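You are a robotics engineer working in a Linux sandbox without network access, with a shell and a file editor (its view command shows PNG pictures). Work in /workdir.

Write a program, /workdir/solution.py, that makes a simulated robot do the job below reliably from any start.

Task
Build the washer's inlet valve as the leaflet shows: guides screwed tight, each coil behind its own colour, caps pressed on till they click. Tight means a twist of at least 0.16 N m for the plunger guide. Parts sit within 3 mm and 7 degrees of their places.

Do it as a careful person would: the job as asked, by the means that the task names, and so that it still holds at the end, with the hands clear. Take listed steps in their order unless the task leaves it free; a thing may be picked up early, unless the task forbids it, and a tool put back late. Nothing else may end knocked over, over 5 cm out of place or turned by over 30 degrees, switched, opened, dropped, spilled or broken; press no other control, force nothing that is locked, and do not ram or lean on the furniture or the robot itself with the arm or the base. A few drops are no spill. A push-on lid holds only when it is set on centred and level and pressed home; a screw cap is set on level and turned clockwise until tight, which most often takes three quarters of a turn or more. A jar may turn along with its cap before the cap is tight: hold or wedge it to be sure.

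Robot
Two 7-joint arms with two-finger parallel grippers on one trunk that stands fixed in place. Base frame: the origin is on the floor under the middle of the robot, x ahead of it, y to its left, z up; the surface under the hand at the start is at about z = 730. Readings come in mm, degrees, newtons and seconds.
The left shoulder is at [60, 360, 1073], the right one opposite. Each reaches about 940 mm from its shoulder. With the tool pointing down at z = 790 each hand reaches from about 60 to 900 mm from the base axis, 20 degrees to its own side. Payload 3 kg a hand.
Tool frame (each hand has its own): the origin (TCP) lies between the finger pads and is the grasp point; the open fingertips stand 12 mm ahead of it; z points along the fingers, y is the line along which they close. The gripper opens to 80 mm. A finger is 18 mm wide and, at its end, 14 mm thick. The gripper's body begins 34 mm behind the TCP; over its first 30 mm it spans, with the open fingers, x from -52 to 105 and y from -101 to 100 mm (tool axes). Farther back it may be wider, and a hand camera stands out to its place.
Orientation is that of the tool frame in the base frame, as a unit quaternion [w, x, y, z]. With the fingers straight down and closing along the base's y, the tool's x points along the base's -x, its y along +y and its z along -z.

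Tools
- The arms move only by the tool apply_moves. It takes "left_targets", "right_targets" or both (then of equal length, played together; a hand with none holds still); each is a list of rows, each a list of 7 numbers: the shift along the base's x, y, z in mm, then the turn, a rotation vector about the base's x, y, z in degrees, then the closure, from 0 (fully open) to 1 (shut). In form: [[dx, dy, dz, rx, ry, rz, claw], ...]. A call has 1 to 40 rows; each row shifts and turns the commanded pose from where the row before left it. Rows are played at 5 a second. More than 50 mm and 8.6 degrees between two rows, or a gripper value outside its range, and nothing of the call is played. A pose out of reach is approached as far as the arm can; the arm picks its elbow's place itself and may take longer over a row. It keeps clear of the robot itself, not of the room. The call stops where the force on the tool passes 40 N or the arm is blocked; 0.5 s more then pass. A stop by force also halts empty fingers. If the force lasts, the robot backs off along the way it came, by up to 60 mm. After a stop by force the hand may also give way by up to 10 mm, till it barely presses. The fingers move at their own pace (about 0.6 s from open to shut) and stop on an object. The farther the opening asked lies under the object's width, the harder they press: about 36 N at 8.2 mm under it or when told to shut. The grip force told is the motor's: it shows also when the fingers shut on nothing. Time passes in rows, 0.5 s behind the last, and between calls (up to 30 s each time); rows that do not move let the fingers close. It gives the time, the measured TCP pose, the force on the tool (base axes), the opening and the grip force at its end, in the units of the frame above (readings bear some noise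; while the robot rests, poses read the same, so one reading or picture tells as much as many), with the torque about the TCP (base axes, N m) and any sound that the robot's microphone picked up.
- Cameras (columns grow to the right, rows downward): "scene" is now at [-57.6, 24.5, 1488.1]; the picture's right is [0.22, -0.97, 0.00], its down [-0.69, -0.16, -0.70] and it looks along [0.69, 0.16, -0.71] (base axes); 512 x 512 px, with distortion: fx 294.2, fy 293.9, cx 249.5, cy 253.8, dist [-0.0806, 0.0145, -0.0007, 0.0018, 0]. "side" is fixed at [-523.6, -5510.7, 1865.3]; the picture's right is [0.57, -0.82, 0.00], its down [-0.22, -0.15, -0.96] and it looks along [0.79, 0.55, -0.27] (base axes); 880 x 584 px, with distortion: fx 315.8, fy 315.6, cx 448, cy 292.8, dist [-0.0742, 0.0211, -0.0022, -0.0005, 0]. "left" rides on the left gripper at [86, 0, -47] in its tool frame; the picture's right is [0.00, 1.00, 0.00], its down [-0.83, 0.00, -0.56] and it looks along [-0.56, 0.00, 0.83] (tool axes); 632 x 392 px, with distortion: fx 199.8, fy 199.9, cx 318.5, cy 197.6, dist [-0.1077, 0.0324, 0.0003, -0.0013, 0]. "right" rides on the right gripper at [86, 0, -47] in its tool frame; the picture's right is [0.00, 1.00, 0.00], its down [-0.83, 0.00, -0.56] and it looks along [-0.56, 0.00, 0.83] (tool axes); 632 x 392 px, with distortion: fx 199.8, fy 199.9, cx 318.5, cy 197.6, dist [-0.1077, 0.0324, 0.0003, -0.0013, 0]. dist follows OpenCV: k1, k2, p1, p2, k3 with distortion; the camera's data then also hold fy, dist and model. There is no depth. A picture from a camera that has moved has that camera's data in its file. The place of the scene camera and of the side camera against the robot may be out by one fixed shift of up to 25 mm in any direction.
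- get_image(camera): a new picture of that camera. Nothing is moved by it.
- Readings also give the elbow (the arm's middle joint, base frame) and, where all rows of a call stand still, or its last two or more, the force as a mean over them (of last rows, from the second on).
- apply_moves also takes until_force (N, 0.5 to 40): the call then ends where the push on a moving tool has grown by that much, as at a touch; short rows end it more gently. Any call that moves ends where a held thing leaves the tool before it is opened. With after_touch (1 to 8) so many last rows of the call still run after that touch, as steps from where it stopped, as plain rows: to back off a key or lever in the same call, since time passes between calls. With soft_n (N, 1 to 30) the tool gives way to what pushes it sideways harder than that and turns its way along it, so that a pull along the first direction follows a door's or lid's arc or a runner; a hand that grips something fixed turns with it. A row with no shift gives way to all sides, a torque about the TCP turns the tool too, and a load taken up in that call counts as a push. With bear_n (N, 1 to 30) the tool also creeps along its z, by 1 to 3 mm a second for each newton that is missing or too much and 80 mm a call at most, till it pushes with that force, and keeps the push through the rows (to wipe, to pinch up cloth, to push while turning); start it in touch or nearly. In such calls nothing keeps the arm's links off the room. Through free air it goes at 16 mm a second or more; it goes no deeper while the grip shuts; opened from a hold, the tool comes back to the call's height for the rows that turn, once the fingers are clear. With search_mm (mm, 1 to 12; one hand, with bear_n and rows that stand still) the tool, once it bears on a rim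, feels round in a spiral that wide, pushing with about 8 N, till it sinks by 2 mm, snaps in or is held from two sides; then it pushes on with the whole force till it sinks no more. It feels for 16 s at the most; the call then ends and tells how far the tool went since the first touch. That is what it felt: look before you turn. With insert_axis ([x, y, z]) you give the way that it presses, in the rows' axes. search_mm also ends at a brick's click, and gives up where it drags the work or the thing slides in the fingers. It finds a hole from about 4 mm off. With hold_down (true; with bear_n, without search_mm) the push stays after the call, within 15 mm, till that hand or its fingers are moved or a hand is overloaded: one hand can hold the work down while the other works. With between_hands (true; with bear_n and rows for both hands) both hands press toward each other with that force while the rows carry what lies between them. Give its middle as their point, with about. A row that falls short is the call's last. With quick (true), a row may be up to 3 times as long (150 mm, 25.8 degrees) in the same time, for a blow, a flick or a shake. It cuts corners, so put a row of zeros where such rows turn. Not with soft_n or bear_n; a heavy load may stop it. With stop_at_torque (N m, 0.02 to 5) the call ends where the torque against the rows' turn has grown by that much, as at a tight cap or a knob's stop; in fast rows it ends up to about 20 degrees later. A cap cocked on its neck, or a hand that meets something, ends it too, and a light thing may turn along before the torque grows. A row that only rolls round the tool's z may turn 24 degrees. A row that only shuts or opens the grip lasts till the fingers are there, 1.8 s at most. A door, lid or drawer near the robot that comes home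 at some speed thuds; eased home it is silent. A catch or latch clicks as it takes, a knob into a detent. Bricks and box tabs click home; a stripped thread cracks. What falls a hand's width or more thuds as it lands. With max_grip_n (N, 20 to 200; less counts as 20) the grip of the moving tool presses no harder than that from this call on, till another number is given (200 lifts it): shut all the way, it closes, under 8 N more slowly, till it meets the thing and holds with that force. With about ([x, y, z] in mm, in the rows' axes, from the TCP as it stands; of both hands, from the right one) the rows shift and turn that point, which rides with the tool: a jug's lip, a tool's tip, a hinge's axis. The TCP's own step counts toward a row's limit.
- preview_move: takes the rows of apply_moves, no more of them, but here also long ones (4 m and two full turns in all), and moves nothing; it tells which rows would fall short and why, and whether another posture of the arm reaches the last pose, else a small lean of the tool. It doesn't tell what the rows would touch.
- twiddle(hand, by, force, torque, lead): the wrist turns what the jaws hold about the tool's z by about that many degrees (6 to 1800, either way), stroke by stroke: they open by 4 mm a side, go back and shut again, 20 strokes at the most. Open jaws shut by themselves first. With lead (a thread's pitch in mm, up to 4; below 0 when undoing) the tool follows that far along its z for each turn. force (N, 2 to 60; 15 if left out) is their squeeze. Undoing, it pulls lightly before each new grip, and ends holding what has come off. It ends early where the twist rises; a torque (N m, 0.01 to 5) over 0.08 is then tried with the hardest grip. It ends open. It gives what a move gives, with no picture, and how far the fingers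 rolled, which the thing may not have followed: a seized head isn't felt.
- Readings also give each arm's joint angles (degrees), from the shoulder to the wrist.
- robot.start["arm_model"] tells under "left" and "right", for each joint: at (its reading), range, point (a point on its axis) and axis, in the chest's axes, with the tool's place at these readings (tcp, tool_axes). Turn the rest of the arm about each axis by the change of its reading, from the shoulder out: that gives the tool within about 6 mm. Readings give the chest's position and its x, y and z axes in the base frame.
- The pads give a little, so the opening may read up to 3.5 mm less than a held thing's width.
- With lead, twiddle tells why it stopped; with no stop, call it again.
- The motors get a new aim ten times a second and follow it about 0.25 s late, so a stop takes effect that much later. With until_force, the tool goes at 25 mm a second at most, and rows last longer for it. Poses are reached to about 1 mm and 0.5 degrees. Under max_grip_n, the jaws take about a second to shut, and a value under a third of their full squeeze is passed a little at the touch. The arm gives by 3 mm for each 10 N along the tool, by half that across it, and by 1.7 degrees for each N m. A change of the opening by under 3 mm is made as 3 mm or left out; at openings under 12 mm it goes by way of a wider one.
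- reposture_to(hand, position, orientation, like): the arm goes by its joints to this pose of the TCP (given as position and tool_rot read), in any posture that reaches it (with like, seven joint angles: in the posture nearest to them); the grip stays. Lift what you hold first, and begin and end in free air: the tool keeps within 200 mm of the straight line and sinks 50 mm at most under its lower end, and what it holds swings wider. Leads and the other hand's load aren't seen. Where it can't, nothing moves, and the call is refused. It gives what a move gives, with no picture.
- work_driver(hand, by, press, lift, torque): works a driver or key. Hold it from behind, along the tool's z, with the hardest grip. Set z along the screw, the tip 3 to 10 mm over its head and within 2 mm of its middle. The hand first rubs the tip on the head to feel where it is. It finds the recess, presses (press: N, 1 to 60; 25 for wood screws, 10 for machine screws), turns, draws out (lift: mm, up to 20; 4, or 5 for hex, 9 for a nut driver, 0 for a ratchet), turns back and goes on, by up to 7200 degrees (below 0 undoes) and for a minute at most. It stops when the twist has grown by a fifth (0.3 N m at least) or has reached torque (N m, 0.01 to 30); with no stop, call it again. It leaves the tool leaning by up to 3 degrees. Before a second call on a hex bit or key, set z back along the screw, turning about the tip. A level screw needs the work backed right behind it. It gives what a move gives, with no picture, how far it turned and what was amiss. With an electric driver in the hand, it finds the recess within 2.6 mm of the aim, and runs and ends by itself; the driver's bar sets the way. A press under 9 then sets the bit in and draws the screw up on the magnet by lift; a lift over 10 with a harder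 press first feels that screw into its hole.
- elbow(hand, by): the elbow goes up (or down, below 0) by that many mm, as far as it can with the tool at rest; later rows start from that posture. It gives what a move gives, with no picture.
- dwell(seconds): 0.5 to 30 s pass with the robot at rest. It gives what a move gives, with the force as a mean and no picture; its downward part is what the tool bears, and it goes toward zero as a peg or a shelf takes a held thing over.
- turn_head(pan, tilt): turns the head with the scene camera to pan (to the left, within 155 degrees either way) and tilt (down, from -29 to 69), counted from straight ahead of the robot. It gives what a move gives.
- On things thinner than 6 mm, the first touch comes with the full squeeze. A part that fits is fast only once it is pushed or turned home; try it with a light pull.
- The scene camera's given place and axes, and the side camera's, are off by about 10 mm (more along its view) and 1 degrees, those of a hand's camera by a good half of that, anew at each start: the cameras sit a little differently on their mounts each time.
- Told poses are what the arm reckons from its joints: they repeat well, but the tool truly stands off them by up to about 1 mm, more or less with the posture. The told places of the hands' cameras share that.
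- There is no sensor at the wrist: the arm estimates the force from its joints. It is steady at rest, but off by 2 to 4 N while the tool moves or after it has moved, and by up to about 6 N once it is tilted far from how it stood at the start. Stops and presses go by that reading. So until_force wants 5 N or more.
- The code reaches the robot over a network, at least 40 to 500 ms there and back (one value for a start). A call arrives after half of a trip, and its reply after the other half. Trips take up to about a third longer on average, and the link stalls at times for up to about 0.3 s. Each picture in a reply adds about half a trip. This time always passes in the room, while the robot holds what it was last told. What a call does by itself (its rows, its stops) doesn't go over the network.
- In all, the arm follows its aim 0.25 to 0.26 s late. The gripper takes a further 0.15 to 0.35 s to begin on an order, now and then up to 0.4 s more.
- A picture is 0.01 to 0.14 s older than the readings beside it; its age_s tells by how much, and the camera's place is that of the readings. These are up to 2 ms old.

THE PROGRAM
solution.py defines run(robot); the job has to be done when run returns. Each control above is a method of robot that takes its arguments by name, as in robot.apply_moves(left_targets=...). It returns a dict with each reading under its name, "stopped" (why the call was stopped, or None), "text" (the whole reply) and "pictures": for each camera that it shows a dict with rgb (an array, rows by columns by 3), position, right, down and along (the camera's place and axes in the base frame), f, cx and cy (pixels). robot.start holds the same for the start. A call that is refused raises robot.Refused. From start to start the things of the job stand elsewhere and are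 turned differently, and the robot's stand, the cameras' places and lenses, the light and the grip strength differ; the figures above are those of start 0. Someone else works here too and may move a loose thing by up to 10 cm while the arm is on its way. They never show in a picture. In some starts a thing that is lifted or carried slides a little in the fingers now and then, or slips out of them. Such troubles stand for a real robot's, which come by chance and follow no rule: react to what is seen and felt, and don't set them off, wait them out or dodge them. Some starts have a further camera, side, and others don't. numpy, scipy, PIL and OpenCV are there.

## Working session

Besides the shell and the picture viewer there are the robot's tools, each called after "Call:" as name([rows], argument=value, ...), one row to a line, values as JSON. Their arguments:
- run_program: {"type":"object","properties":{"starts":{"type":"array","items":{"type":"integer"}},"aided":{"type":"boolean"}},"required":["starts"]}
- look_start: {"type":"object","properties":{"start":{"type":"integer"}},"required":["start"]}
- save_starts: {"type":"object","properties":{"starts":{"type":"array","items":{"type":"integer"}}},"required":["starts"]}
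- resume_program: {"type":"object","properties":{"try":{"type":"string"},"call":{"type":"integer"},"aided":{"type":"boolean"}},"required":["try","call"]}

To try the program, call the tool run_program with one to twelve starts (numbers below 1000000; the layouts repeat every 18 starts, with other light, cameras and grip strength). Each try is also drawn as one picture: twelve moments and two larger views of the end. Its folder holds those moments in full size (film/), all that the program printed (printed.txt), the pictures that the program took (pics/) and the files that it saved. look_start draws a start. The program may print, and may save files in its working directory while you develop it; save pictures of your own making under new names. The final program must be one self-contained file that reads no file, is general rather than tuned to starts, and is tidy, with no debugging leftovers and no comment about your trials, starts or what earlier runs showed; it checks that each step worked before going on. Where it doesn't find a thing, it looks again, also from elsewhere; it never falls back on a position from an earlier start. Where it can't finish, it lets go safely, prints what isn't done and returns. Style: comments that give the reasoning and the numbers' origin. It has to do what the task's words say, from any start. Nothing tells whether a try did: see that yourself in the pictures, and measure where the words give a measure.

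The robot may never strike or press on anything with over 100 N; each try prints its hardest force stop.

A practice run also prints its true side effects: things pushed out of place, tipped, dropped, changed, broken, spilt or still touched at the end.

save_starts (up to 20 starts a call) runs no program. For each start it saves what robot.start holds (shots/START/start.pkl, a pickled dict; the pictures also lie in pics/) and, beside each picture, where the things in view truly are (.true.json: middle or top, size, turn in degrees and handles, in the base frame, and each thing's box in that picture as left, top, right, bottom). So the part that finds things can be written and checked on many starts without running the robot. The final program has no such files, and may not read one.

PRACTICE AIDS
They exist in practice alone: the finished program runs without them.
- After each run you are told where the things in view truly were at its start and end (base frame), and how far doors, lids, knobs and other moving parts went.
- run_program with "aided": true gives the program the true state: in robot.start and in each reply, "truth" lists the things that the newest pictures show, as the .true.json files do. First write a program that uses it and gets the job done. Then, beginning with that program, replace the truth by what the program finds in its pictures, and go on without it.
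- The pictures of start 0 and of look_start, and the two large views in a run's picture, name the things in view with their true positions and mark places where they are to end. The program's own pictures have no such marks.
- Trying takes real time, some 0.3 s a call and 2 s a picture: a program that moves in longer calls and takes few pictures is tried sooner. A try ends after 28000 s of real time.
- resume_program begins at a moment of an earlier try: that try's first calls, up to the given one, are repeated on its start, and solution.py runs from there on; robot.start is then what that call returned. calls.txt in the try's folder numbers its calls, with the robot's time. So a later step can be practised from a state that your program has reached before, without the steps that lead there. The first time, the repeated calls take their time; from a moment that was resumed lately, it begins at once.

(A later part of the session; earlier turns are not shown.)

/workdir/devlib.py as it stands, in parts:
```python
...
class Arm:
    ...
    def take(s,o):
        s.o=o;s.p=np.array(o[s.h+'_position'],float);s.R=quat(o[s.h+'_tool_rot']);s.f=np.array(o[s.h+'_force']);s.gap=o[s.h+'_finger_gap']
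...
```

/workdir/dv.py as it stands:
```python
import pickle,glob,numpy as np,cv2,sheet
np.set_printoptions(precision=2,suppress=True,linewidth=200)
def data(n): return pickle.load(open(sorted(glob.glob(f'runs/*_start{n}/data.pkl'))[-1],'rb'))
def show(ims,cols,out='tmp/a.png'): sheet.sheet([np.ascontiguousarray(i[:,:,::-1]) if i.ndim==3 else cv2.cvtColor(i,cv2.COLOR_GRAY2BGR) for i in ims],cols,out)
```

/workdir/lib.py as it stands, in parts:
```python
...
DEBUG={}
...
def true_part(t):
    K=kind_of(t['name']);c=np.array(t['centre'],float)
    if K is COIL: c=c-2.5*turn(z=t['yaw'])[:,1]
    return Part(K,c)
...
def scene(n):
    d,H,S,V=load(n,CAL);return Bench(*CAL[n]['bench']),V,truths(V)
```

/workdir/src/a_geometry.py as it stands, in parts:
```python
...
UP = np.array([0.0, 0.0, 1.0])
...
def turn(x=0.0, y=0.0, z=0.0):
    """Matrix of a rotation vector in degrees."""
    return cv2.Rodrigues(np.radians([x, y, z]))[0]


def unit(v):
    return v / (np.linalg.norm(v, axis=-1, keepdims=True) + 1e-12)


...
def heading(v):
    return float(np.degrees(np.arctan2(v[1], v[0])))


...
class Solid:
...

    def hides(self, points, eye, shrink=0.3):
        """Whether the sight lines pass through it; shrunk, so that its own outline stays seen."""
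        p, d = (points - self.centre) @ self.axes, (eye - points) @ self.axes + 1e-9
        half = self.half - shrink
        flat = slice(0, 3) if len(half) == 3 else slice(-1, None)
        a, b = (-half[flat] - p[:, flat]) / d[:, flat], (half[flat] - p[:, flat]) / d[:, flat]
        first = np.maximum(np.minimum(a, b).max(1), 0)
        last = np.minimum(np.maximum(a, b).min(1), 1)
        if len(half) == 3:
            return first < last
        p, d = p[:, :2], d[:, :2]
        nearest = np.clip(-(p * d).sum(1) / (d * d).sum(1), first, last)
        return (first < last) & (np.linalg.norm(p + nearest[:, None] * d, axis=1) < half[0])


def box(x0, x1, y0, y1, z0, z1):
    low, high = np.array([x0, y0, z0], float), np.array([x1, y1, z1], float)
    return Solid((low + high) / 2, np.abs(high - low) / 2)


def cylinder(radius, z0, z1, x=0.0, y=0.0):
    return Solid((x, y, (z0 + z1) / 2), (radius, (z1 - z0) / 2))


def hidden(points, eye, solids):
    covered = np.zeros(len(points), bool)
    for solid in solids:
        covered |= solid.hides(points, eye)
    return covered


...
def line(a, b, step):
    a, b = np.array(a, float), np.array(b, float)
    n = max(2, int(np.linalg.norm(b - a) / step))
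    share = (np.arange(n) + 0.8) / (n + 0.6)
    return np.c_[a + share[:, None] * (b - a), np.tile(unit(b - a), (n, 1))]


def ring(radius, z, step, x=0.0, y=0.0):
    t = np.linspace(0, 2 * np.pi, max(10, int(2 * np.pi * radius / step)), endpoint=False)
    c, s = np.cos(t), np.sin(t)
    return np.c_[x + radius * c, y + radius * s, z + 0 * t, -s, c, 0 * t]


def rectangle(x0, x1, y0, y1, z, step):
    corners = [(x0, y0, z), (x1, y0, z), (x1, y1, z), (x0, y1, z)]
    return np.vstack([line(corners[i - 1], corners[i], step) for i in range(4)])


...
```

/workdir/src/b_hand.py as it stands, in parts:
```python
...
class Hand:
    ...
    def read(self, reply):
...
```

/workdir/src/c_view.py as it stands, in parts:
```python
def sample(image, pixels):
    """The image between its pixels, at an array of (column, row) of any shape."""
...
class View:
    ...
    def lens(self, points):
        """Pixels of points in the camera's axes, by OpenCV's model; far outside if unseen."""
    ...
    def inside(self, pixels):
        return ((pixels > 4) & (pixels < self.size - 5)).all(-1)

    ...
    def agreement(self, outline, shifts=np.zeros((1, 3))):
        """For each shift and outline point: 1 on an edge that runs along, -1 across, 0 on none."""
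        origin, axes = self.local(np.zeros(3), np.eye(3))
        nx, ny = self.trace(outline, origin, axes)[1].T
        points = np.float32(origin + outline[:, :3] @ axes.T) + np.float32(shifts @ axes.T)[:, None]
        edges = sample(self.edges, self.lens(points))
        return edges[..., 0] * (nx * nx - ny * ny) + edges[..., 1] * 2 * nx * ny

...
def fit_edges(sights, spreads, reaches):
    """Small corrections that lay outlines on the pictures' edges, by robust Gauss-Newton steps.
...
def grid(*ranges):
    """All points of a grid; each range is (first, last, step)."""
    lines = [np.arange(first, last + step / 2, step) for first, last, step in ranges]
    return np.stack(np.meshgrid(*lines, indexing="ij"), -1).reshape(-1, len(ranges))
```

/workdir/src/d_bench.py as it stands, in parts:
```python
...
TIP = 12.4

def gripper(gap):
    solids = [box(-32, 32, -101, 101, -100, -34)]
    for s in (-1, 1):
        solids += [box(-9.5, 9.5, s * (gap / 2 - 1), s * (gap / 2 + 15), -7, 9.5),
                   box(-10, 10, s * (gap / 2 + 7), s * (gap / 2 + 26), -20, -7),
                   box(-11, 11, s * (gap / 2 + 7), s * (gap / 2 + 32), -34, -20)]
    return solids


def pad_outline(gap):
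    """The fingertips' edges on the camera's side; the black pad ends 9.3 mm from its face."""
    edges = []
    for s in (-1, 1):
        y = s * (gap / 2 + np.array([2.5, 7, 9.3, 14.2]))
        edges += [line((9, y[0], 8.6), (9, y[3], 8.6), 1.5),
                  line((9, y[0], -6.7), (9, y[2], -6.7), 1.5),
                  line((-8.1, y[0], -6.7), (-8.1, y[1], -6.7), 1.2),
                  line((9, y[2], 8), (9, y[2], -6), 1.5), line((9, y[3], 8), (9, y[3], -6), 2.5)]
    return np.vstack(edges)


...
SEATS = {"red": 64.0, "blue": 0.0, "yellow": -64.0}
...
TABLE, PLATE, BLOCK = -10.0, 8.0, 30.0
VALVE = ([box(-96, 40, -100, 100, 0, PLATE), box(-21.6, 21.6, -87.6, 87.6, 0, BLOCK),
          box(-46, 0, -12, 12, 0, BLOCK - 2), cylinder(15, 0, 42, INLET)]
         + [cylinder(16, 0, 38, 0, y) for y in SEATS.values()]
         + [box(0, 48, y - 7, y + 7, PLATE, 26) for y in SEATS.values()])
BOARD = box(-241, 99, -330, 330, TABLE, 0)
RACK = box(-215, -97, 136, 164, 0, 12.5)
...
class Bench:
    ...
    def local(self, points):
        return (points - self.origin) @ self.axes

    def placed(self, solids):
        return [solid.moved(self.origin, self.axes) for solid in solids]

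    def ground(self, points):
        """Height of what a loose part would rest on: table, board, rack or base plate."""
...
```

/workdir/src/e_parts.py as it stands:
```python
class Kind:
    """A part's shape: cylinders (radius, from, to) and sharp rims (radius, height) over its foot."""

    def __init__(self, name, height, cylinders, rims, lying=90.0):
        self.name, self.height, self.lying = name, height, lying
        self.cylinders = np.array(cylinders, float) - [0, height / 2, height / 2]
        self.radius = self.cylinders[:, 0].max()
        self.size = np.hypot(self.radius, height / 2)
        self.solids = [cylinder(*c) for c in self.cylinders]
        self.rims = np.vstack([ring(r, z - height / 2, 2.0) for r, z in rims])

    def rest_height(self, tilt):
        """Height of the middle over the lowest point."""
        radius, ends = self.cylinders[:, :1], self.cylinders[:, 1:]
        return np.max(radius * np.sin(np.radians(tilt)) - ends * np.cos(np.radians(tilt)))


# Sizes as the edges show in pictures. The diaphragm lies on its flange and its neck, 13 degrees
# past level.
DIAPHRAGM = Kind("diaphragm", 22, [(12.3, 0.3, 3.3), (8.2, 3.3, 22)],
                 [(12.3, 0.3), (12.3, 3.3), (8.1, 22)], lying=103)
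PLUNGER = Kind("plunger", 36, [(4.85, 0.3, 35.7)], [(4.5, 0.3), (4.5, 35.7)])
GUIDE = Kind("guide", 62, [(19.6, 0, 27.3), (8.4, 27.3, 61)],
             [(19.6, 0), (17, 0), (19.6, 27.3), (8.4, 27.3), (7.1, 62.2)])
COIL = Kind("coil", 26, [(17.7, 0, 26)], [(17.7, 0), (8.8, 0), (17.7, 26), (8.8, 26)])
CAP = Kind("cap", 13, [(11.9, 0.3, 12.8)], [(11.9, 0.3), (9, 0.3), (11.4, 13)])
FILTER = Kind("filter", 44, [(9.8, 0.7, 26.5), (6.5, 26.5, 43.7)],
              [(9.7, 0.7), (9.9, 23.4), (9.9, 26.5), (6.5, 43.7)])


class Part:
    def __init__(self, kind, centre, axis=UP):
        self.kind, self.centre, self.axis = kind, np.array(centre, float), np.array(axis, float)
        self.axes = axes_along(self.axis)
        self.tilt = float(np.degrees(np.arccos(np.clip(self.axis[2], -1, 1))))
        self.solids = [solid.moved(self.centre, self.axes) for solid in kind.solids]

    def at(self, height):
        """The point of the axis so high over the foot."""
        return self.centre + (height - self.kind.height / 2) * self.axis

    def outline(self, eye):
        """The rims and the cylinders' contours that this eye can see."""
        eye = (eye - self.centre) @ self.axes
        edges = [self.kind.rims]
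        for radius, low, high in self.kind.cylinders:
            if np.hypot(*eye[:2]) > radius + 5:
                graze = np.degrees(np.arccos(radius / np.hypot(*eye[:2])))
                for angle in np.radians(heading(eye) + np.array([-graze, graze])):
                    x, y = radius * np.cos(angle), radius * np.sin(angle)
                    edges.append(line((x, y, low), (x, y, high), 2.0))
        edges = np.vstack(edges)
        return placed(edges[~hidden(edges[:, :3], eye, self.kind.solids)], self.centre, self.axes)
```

View /workdir/tmp/a.png

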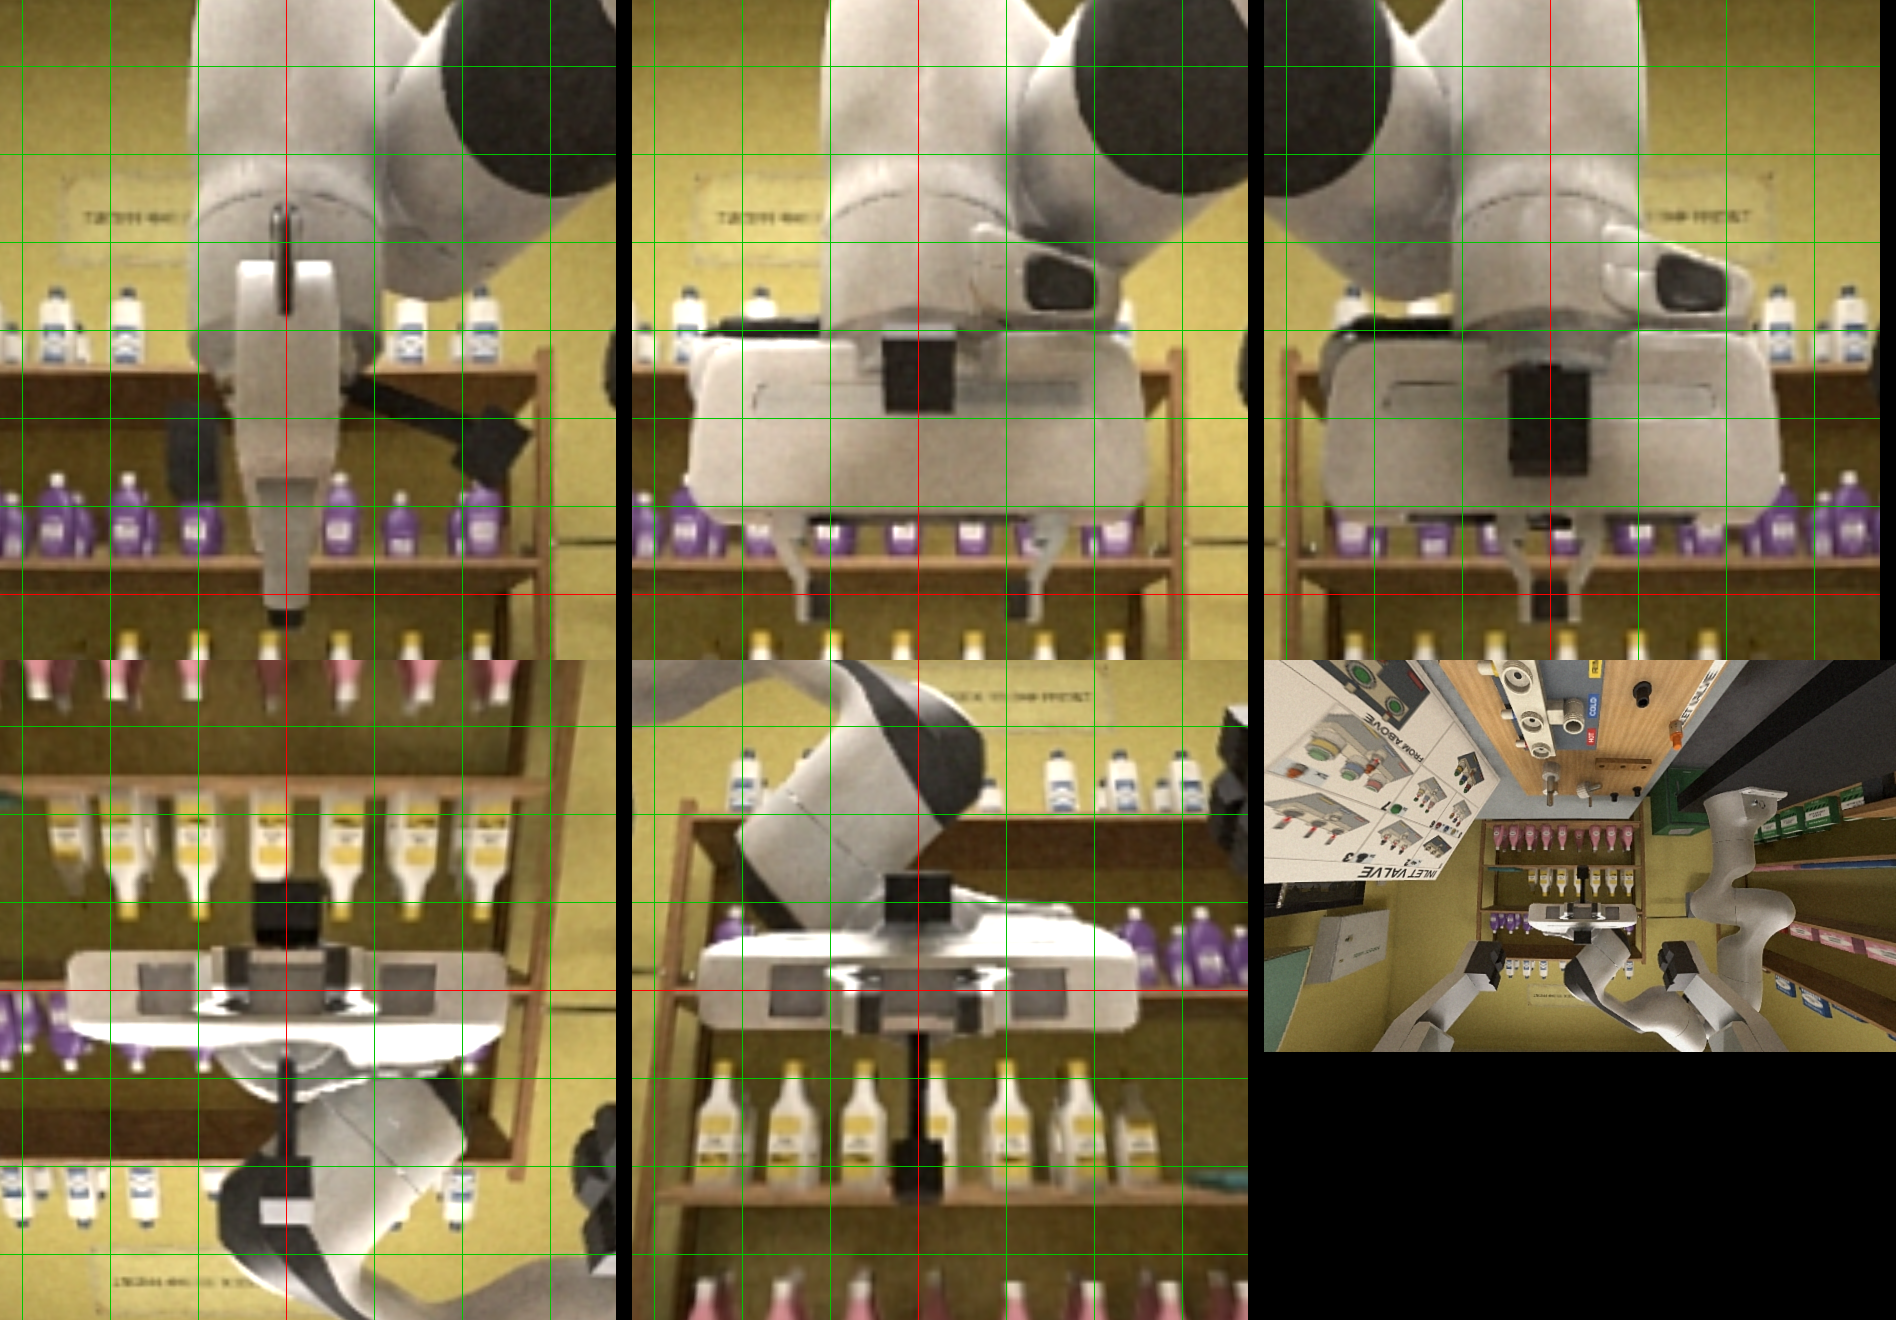

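```bash
cd /workdir
python3 - <<'E'
s=open('src/a_geometry.py').read()
s=s.replace('''    def hides(self''','''    def points(self, step):
        """Points all over the surface."""
        def span(half):
            return np.linspace(-half, half, int(2 * half / step) + 2)
        if len(self.half) == 3:
            p = np.stack(np.meshgrid(*map(span, self.half)), -1).reshape(-1, 3)
            p = p[np.isclose(np.abs(p), self.half).any(1)]
        else:
            p = np.vstack([ring(self.half[0], z, step)[:, :3] for z in span(self.half[1])])
        return self.centre + p @ self.axes.T

    def hides(self''')
open('src/a_geometry.py','w').write(s)
s=open('src/d_bench.py').read()
a=s.index('def gripper');b=s.index('def pad_outline')
s=s[:a]+'''def fingers(gap):
    return [box(-wide, wide, s * (gap / 2 + inner), s * (gap / 2 + outer), back, front)
            for s in (-1, 1) for wide, inner, outer, back, front in (
                (9, 0, 14.5, -7, TIP), (10, 7, 23, -20, -7), (12, 7, 29, -34, -20))]


def gripper(gap):
    """What the hand's own camera sees of it."""
    return fingers(gap) + [box(-20, 20, -102, 102, -60, -34)]


'''+s[b:]
open('src/d_bench.py','w').write(s)
s=open('src/e_parts.py').read()
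s=s.replace('rims, lying=90.0):','rims, paints, tilts=(90,)):').replace('self.name, self.height, self.lying = name, height, lying','self.name, self.height, self.paints, self.tilts = name, height, paints, tilts')
s=s.replace('''for r, z in rims])

''','''for r, z in rims])
        self.painted = self.cylinders[-1] if name == "filter" else self.cylinders[
            np.argmax(self.cylinders[:, 0] * np.diff(self.cylinders[:, 1:])[:, 0])]
        # For the search: 36 outline points for each elevation of the eye, which lies toward x.
        outlines = [self.outline(200 * turn(y=-e)[:, 0]) for e in np.linspace(-89, 89, 31)]
        self.outlines = np.float32([o[np.linspace(0, len(o) - 1, 36).astype(int)] for o in outlines])

    def outline(self, eye):
        """The rims and the cylinders' contours that this eye can see."""
        edges = [self.rims]
        for radius, low, high in self.cylinders:
            if np.hypot(*eye[:2]) > radius + 5:
                graze = np.degrees(np.arccos(radius / np.hypot(*eye[:2])))
                for angle in np.radians(heading(eye) + np.array([-graze, graze])):
                    x, y = radius * np.cos(angle), radius * np.sin(angle)
                    edges.append(line((x, y, low), (x, y, high), 2.0))
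        edges = np.vstack(edges)
        return edges[~hidden(edges[:, :3], eye, self.solids)]

''')
a=s.index('# Sizes as');b=s.index('class Part')
s=s[:a]+'''# Paints against the board's wood, in logarithms: red/green, blue/green and brightness, then how
# far each varies with the light.
PAINTS = {"black": ((-0.03, 0.10, -1.50), (0.18, 0.25, 0.40)),
          "plain": ((-0.03, 0.05, -0.30), (0.22, 0.35, 0.75)),
          "green": ((-0.42, -0.22, -0.80), (0.22, 0.30, 0.80)),
          "orange": ((0.42, -0.42, -0.60), (0.18, 0.30, 0.70)),
          "red": ((0.63, -0.05, -1.10), (0.22, 0.22, 0.60)),
          "blue": ((-0.20, 0.50, -0.95), (0.20, 0.22, 0.50)),
          "yellow": ((0.11, -0.82, -0.80), (0.15, 0.28, 0.60))}

# Sizes as the edges show in pictures. Tilts are the ways to lie: the diaphragm rests on flange and
# neck, 13 degrees past level, or leans on an edge.
DIAPHRAGM = Kind("diaphragm", 22, [(12.3, 0.3, 3.3), (8.2, 3.3, 22)],
                 [(12.3, 0.3), (12.3, 3.3), (8.1, 22)], ["black"], (35, 103, 180))
PLUNGER = Kind("plunger", 36, [(4.85, 0.3, 35.7)], [(4.5, 0.3), (4.5, 35.7)], ["plain"])
GUIDE = Kind("guide", 62, [(19.6, 0, 27.3), (8.4, 27.3, 61)],
             [(19.6, 0), (17, 0), (19.6, 27.3), (8.4, 27.3), (7.1, 62.2)], ["plain"])
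COIL = Kind("coil", 26, [(17.7, 0, 26)], [(17.7, 0), (8.8, 0), (17.7, 26), (8.8, 26)], list(SEATS))
CAP = Kind("cap", 13, [(11.9, 0.3, 12.8)], [(11.9, 0.3), (9, 0.3), (11.4, 13)], ["green"],
           (35, 90, 180))
FILTER = Kind("filter", 44, [(9.8, 0.7, 26.5), (6.5, 26.5, 43.7)],
              [(9.7, 0.7), (9.9, 23.4), (9.9, 26.5), (6.5, 43.7)], ["orange"])


'''+s[b:]
a=s.index('''        """The rims and the cylinders' contours that this eye can see."""
        eye = (eye''')
s=s[:a]+'''        return placed(self.kind.outline((eye - self.centre) @ self.axes), self.centre, self.axes)
'''
open('src/e_parts.py','w').write(s)
E
cat > src/f_search.py <<'E'


# The leaflet is an A3 sheet that leans back by 30 degrees. Its frame lies in the middle of its
# lower edge, with x up the sheet and z out of its face.
SHEET = (0, 297, -210, 210)


class Leaflet:
    def __init__(self, origin, yaw):
        self.origin, self.axes = origin, turn(z=yaw) @ turn(y=-60)
        self.yaw = yaw
        # 6 mm larger all round for the error of the fit, and deep enough to cover its prop.
        self.solid = box(-20, 306, -216, 216, -90, 3).moved(self.origin, self.axes)

    def outline(self, step):
        return placed(rectangle(*SHEET, 0, step), self.origin, self.axes)


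def find_leaflet(bench, views):
    """Searches behind the board for the sheet's lower edge and its two sides."""
    best, leaflet = -1.0, None
    shifts = grid((104, 330, 2), (-400, 400, 10), (TABLE + 3,) * 2 + (1,)) @ bench.axes.T
    for yaws in (np.arange(-30, 31, 1.5), np.arange(-1, 1.1, 0.5)):
        base = leaflet or Leaflet(bench.origin, bench.yaw)
        for yaw in base.yaw + yaws:
            lower = Leaflet(base.origin, yaw)
            outline = placed(np.vstack([line((0, -210, 0), (0, 210, 0), 40)] + [
                line((0, y, 0), (120, y, 0), 30) for y in (-210, 210)]), lower.origin, lower.axes)
            score = sum(v.agreement(outline, shifts).mean(1) for v in views) / len(views)
            if score.max() > best:
                best, leaflet = score.max(), Leaflet(base.origin + shifts[score.argmax()], yaw)
        shifts = grid((-4, 4, 1), (-30, 30, 1.5), (0, 0, 1)) @ turn(z=leaflet.yaw).T
    DEBUG["leaflet"] = best
    return leaflet


FIXED_EDGES = np.vstack(
    [rectangle(*(s.centre[:2, None] + s.half[:2, None] * [-1, 1]).ravel(), z, 1.5)
     for s in (BOARD, RACK, VALVE[0]) for z in s.centre[2] + s.half[2] * np.array([-1, 1])])
FIXED_MARKS = ([box(-238, -220, -62, 62, 0, 1)]
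               + [box(-92, -78, y - 21, y + 21, PLATE, PLATE + 1) for y in SEATS.values()]
               + [cylinder(5.4, 12, 12.5, x, 150) for x in (-111, -156, -201)])


class Evidence:
    """A view in which the edges of things already known count neither for nor against a part."""

    def __init__(self, view, bench, leaflet, known):
        self.view = view
        self.free = np.zeros(view.size[::-1], np.uint8)
        self.free[4:-4, 4:-4] = 1
        edges = placed(FIXED_EDGES, bench.origin, bench.axes)
        edges = view.seen(edges, bench.placed([BOARD, RACK, VALVE[0]]))
        for pixel in np.int32(view.pixels(edges[:, :3]) + 0.5):
            cv2.circle(self.free, tuple(pixel), 2, 0, -1)
        self.blank(view.pixels(leaflet.outline(10)[:, :3]))
        self.cover([s.moved(view.position, view.axes) for s in gripper(view.gap)]
                   + bench.placed(VALVE[1:] + FIXED_MARKS) + known)
        cells = bench.origin + grid((-220, 80, 20), (-310, 310, 20), (0, 0, 1)) @ bench.axes.T
        cells = view.pixels(cells)
        self.wood = np.median(sample(view.tone, cells[sample(self.free, cells) > 0]), axis=0)

    def blank(self, pixels):
        corners = [np.int32(np.clip(pixels, -2000, 2000) * 8)]
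        cv2.fillPoly(self.free, corners, 0, shift=3)
        cv2.polylines(self.free, corners, True, 0, 3, shift=3)

    def cover(self, solids):
        for solid in solids:
            pixels = np.float32(self.view.pixels(solid.points(8)))
            if self.view.inside(pixels).any():
                self.blank(cv2.convexHull(pixels)[:, 0])
        self.sharp = np.dstack([self.view.edges, np.ones_like(self.free)]) * self.free[..., None]
        self.soft = cv2.GaussianBlur(self.sharp, (0, 0), 1.3)

    def paint(self, pixels, names):
        """How well the colours at these pixels suit each of the paints, from 0 to 1."""
        red, green, blue = np.moveaxis(sample(self.view.tone, pixels) - self.wood, -1, 0)
        colour = np.stack([red - green, blue - green, (red + green + blue) / 3], -1)
        return np.stack([np.exp(-0.5 * np.square((colour - PAINTS[n][0]) / PAINTS[n][1]).sum(-1))
                         for n in names], -1)


def weigh(kind, centres, axes, evidence, soft=False):
    """Scores many guesses at a part: how its outline meets edges, and how its paints suit.

    Near views count most. A third of a view's worth of doubt is added, so that a guess that is
    hardly seen can't score high.
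    """
    edges, seen = np.zeros(len(centres)), np.full(len(centres), 0.3)
    paints, coated = np.zeros((len(centres), len(kind.paints))), np.full(len(centres), 0.05)
    radius, low, high = kind.painted
    side = np.float32([(radius * np.cos(a), radius * np.sin(a), low + h * (high - low))
                       for a in (-0.6, 0.6) for h in (0.3, 0.6)])
    for e in evidence:
        origin, camera = e.view.local(np.zeros(3), np.eye(3))
        middles = np.float32(origin + centres @ camera.T)
        distance = np.linalg.norm(middles, axis=1)
        use = np.flatnonzero(e.view.inside(e.view.lens(middles)) & (distance < 420))
        middles, weight = middles[use, None], np.minimum(250 / distance[use], 1.6) ** 2
        up, sight = np.float32(axes[use] @ camera.T), -unit(middles[:, 0])
        rise = np.clip((sight * up).sum(1), -1, 1)
        toward = unit(sight - rise[:, None] * up)
        frames = np.stack([toward, np.cross(up, toward), up], 1)
        outline = kind.outlines[np.int32(15.5 + np.arcsin(rise) * 30 / np.pi)]
        points = middles + outline[..., :3] @ frames
        pixels = e.view.lens(points)
        ax, ay = np.moveaxis(unit(e.view.lens(points + outline[..., 3:] @ frames) - pixels), -1, 0)
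        found = sample(e.soft if soft else e.sharp, pixels)
        edges[use] += weight * (found[..., 0] * (ay * ay - ax * ax) - found[..., 1] * 2 * ax * ay).mean(1)
        seen[use] += weight * found[..., 2].mean(1)
        pixels = e.view.lens(middles + side @ frames)
        counts = sample(e.soft, pixels)[..., 2] * (weight * (1 - rise ** 2))[:, None] / len(side)
        paints[use] += (e.paint(pixels, kind.paints) * counts[..., None]).sum(1)
        coated[use] += counts.sum(1)
    return edges / seen, paints / coated[:, None]


def merit(edges, paints):
    return edges * np.minimum(0.4 + 1.5 * paints.max(-1), 1)


def fit_part(part, views, solids, spreads, reaches=(3, 2, 1.5)):
    """Lays a part's outline on the edges; spreads free its shift along, and turn about, x, y, z."""
    free = np.flatnonzero(spreads)

    def moved(x):
        change = np.zeros(6)
        change[free] = x
        return part.centre + change[:3], turn(*change[3:])

    sights = []
    for view in views:
        outline = view.seen(part.outline(view.eye), solids)
        outline[:, :3] -= part.centre
        sights.append((view, outline, lambda x, view=view: view.local(*moved(x))))
    centre, spin = moved(fit_edges(sights, np.take(spreads, free), reaches))
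    return Part(part.kind, centre, spin @ part.axis)


def busy_cells(cells, evidence):
    """Those cells that have an unexplained edge within 7 pixels in most views."""
    busy, seen = np.zeros(len(cells)), np.full(len(cells), 0.2)
    for e in evidence:
        strength = cv2.dilate(np.hypot(e.soft[..., 0], e.soft[..., 1]), np.ones((15, 15)))
        pixels = e.view.pixels(cells + 8 * UP)
        weight = np.minimum(250 / np.linalg.norm(cells - e.view.eye, axis=1), 1.6) ** 4
        weight *= sample(e.soft, pixels)[:, 2]
        busy += weight * sample(strength, pixels)
        seen += weight
    return cells[busy / seen > 0.3]


def guesses(kind, tilt, cells, evidence, count):
    """The best few distinct places and headings for a part that rests at this tilt."""
    headings = [0] if tilt % 180 == 0 else range(0, 180 if kind in (PLUNGER, COIL) else 360, 15)
    axes = np.array([turn(z=h) @ turn(y=tilt) @ UP for h in headings])
    centres = np.repeat(cells + kind.rest_height(tilt) * UP, len(axes), axis=0)
    axes = np.tile(axes, (len(cells), 1))
    score = np.concatenate([merit(*weigh(kind, centres[i:i + 5000], axes[i:i + 5000], evidence, True))
                            for i in range(0, len(centres) + 1, 5000)])
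    for _ in range(count):
        if len(score) and score.max() > 0.12:
            best = score.argmax()
            score[np.linalg.norm(centres - centres[best], axis=1) < kind.size] = 0
            yield Part(kind, centres[best], axes[best])


def find_parts(wanted, cells, bench, evidence, known):
    """Finds the wanted kinds over the cells: standing ones first, the surest first.

    Each find is blanked out, so that a guide's tube isn't also taken for a plunger.
    """
    wanted, found, pool = list(wanted), [], []
    for upright, needed in ((True, 0.55), (False, 0.3)):
        cells = busy_cells(cells, evidence)
        for kind in dict.fromkeys(wanted):
            for tilt in [0] if upright else kind.tilts:
                for part in guesses(kind, tilt, cells, evidence, wanted.count(kind) + 3):
                    views = [e.view for e in evidence if np.linalg.norm(e.view.eye - part.centre) < 380]
                    spreads = (3, 3, 0, 0, 0, 0) if tilt % 180 == 0 else (3, 3, 1, 3, 3, 8)
                    pool.append(fit_part(part, views, known, spreads))
        while True:
            pool = [p for p in pool if p.kind in wanted and not any(p.overlaps(f) for f in found)]
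            for part in pool:
                edges, paints = weigh(part.kind, part.centre[None], part.axis[None], evidence)
                part.score, part.paint = merit(edges, paints)[0], part.kind.paints[paints.argmax()]
                part.dbg = edges[0], paints.max()
            pool.sort(key=lambda p: -p.score * p.kind.size ** 0.25)
            best = next((p for p in pool if p.score > needed), None)
            if not best:
                break
            best.rival = max([p.score for p in pool if p is not best and p.overlaps(best)] + [0])
            found.append(best)
            wanted.remove(best.kind)
            for e in evidence:
                e.cover(best.solids)
    DEBUG["pool"] = pool
    return found
E
cat >> src/e_parts.py <<'E'

    def overlaps(self, other):
        if np.linalg.norm(self.centre - other.centre) > self.kind.size + other.kind.size:
            return False
        points = np.vstack([self.centre] + [solid.points(5) for solid in self.solids])
        return min(solid.distance(points).min() for solid in other.solids) < -2.5
E
cat > tmp/det.py <<'E'
import sys;sys.path.insert(0,'.')
from lib import *
sub=eval(sys.argv[1])
for n in map(int,sys.argv[2:]):
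    b,V,T=scene(n);V=[V[i] for i in sub]+[V[i+11] for i in sub];t0=time.time()
    L=find_leaflet(b,[v for v in V if v.tag=='survey']);t1=time.time()
    E=[Evidence(v,b,L,[]) for v in V];t2=time.time()
    cells=b.origin+grid((-268,220,3),(-500,500,3),(0,0,1))@b.axes.T;cells[:,2]=b.ground(cells)
    F=find_parts([DIAPHRAGM,PLUNGER,GUIDE,COIL,CAP]*3+[FILTER],cells,b,E,b.placed(VALVE+[BOARD,RACK]));t3=time.time()
    s=f'{n} leaflet {b.local(L.origin)[:2].round()} {L.yaw:.1f} {DEBUG["leaflet"]:.2f} t {np.diff([t0,t1,t2,t3]).round(1)} '
    sc={}
    for t in T:
        p=true_part(t);m=[f for f in F if f.kind is p.kind and np.linalg.norm(f.centre-p.centre)<6]
        if not m: s+=f'\n   MISS {t["name"]} {b.local(p.centre).round()} {t["tilt"]}';continue
        f=m[0];F.remove(f);err=np.linalg.norm(f.centre-p.centre);sc.setdefault(p.kind.name[:3],[]).append(f.score)
        if err>1.6 or t['tilt']>3 or f.tilt>3 or f.rival>f.score-.1 or (p.kind is COIL and f.paint not in t['name']): s+=f'\n   {t["name"]} err {f.centre-p.centre} tilt {t["tilt"]} {f.tilt:.0f} yaw {t["yaw"]} {heading(f.axis):.0f} sc {f.score:.2f} {np.array(f.dbg)} rival {f.rival:.2f}'
    for f in F: s+=f'\n   FALSE {f.kind.name} {b.local(f.centre).round()} {f.tilt:.0f} {f.score:.2f} {np.array(f.dbg)}'
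    print(s,'\n  ',{k:round(float(min(v)),2) for k,v in sc.items()},flush=True)
E
python3 tmp/det.py "[1,2,5,7,8,10]" 0 1 2 21 > tmp/o1 & python3 tmp/det.py "[1,2,5,7,8,10]" 26 27 28 32 >tmp/o2; wait; cat tmp/o1 tmp/o2
```

```text
0 leaflet [172.  29.] -13.5 0.58 t [ 2.   0.2 10.2] 
   plunger err [-0.47 -1.06 -0.21] tilt 90 87 yaw -1.0 89 sc 0.46 [0.46 0.69] rival 0.00
   plunger guide err [ 0.31 -0.21  0.36] tilt 90 90 yaw 79.0 80 sc 0.58 [0.58 0.52] rival 0.17
   plunger guide err [0.25 0.28 0.33] tilt 90 91 yaw -178.0 -178 sc 0.52 [0.52 0.61] rival 0.00 
   {'dia': 0.68, 'plu': 0.46, 'coi': 0.73, 'fil': 0.57, 'gui': 0.52, 'cap': 0.72}
1 leaflet [151.  -7.] -4.0 0.54 t [2.2 0.2 5.3]  
   {'dia': 0.62, 'plu': 0.47, 'coi': 0.74, 'fil': 0.61, 'gui': 0.66, 'cap': 0.68}
2 leaflet [161.  76.] -4.0 0.57 t [ 2.2  0.2 21.3] 
   diaphragm err [-0.84  0.2   0.23] tilt 103 105 yaw 6.0 94 sc 0.53 [0.53 0.5 ] rival 0.40
   MISS plunger [-223.  -13.   18.] 0
   inlet filter err [-0.45  0.2  -0.65] tilt 90 88 yaw -179.0 -88 sc 0.44 [0.44 0.83] rival 0.28
   plunger guide err [-0.75 -0.44  1.04] tilt 90 90 yaw -7.0 -7 sc 0.58 [0.58 0.52] rival 0.17
   FALSE plunger [  3. 141.   3.] 89 0.35 [0.35 0.77] 
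   {'dia': 0.53, 'plu': 0.5, 'coi': 0.73, 'fil': 0.44, 'gui': 0.58, 'cap': 0.73}
21 leaflet [162.  21.] 9.0 0.57 t [2.2 0.2 7.3] 
   plunger guide err [-0.61 -0.34  0.89] tilt 90 92 yaw -78.0 -78 sc 0.54 [0.54 0.48] rival 0.00 
   {'dia': 0.64, 'plu': 0.59, 'coi': 0.72, 'fil': 0.56, 'gui': 0.54, 'cap': 0.71}
26 leaflet [152.  64.] -2.1 0.59 t [ 2.   0.2 12.3] 
   plunger err [-0.36 -0.83 -0.05] tilt 90 91 yaw 3.0 91 sc 0.51 [0.51 0.58] rival 0.00
   MISS inlet filter [-228.  -33.   22.] 0
   plunger guide err [ 0.11 -0.17  0.99] tilt 90 90 yaw 17.0 17 sc 0.59 [0.59 0.51] rival 0.25 
   {'dia': 0.67, 'plu': 0.51, 'coi': 0.71, 'gui': 0.59, 'cap': 0.73}
27 leaflet [146. -80.] -2.5 0.56 t [ 2.2  0.2 12.6] 
   MISS plunger [119.  48.  -5.] 90
   inlet filter err [ 0.75  0.51 -0.56] tilt 90 89 yaw 6.0 -84 sc 0.45 [0.45 0.86] rival 0.32
   plunger guide err [-0.34  0.35  1.51] tilt 90 90 yaw 125.0 126 sc 0.54 [0.54 0.56] rival 0.00
   FALSE plunger [ -9. 208.   5.] 92 0.34 [0.34 0.79] 
   {'dia': 0.64, 'plu': 0.58, 'coi': 0.73, 'fil': 0.45, 'gui': 0.54, 'cap': 0.72}
28 leaflet [164. -49.] 7.0 0.52 t [2.1 0.2 8.2] 
   plunger err [-0.31 -1.36 -0.75] tilt 90 90 yaw 58.0 148 sc 0.40 [0.4  0.65] rival 0.00 
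   {'dia': 0.65, 'plu': 0.4, 'coi': 0.66, 'fil': 0.53, 'gui': 0.64, 'cap': 0.67}
32 leaflet [151.  -0.] 1.9 0.60 t [ 2.1  0.2 13.9] 
   diaphragm err [-0.21  0.35  0.79] tilt 32 31 yaw -27.0 90 sc 0.58 [0.58 0.6 ] rival 0.37
   plunger guide err [ 0.01 -0.43  0.51] tilt 90 90 yaw 138.0 138 sc 0.53 [0.53 0.6 ] rival 0.34 
   {'dia': 0.58, 'plu': 0.51, 'coi': 0.7, 'fil': 0.6, 'gui': 0.53, 'cap': 0.69}
```

```bash
cd /workdir && ls && ls src tmp runs && wc -l src/*.py
```

```text
ba0.py
ba1.py
body.py
devlib.py
dv.py
geo.py
lib.py
pics
pr.sh
runs
sheet.py
shots
solution.py
src
start0
tmp
runs:
002_start14
003_start0
004_start16
005_start8
006_start16
007_start16
008_start16
009_start16
010_start16
011_start16
012_start0
012_start1
012_start2
013_start8
014_start21
014_start22
014_start23
014_start24
014_start25
014_start26
014_start27
014_start28
015_start29
015_start30
015_start31
015_start32
015_start33
015_start34
015_start35
016_start34

src:
a_geometry.py
b_hand.py
c_view.py
d_bench.py
e_parts.py
f_search.py

tmp:
a.png
an.py
b.png
ba1.pkl
body_collect.py
cal0.pkl
cal0.py
cal1.pkl
cal1.py
col.py
det.py
geo1.py
geo2.py
geo3.py
hand.py
left0.png
noise.py
o1
o2
r0.png
r1.png
r2.png
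right0.png
scene0.png
scenes.png
  112 src/a_geometry.py
  122 src/b_hand.py
  127 src/c_view.py
  151 src/d_bench.py
   79 src/e_parts.py
  199 src/f_search.py
  790 total
```

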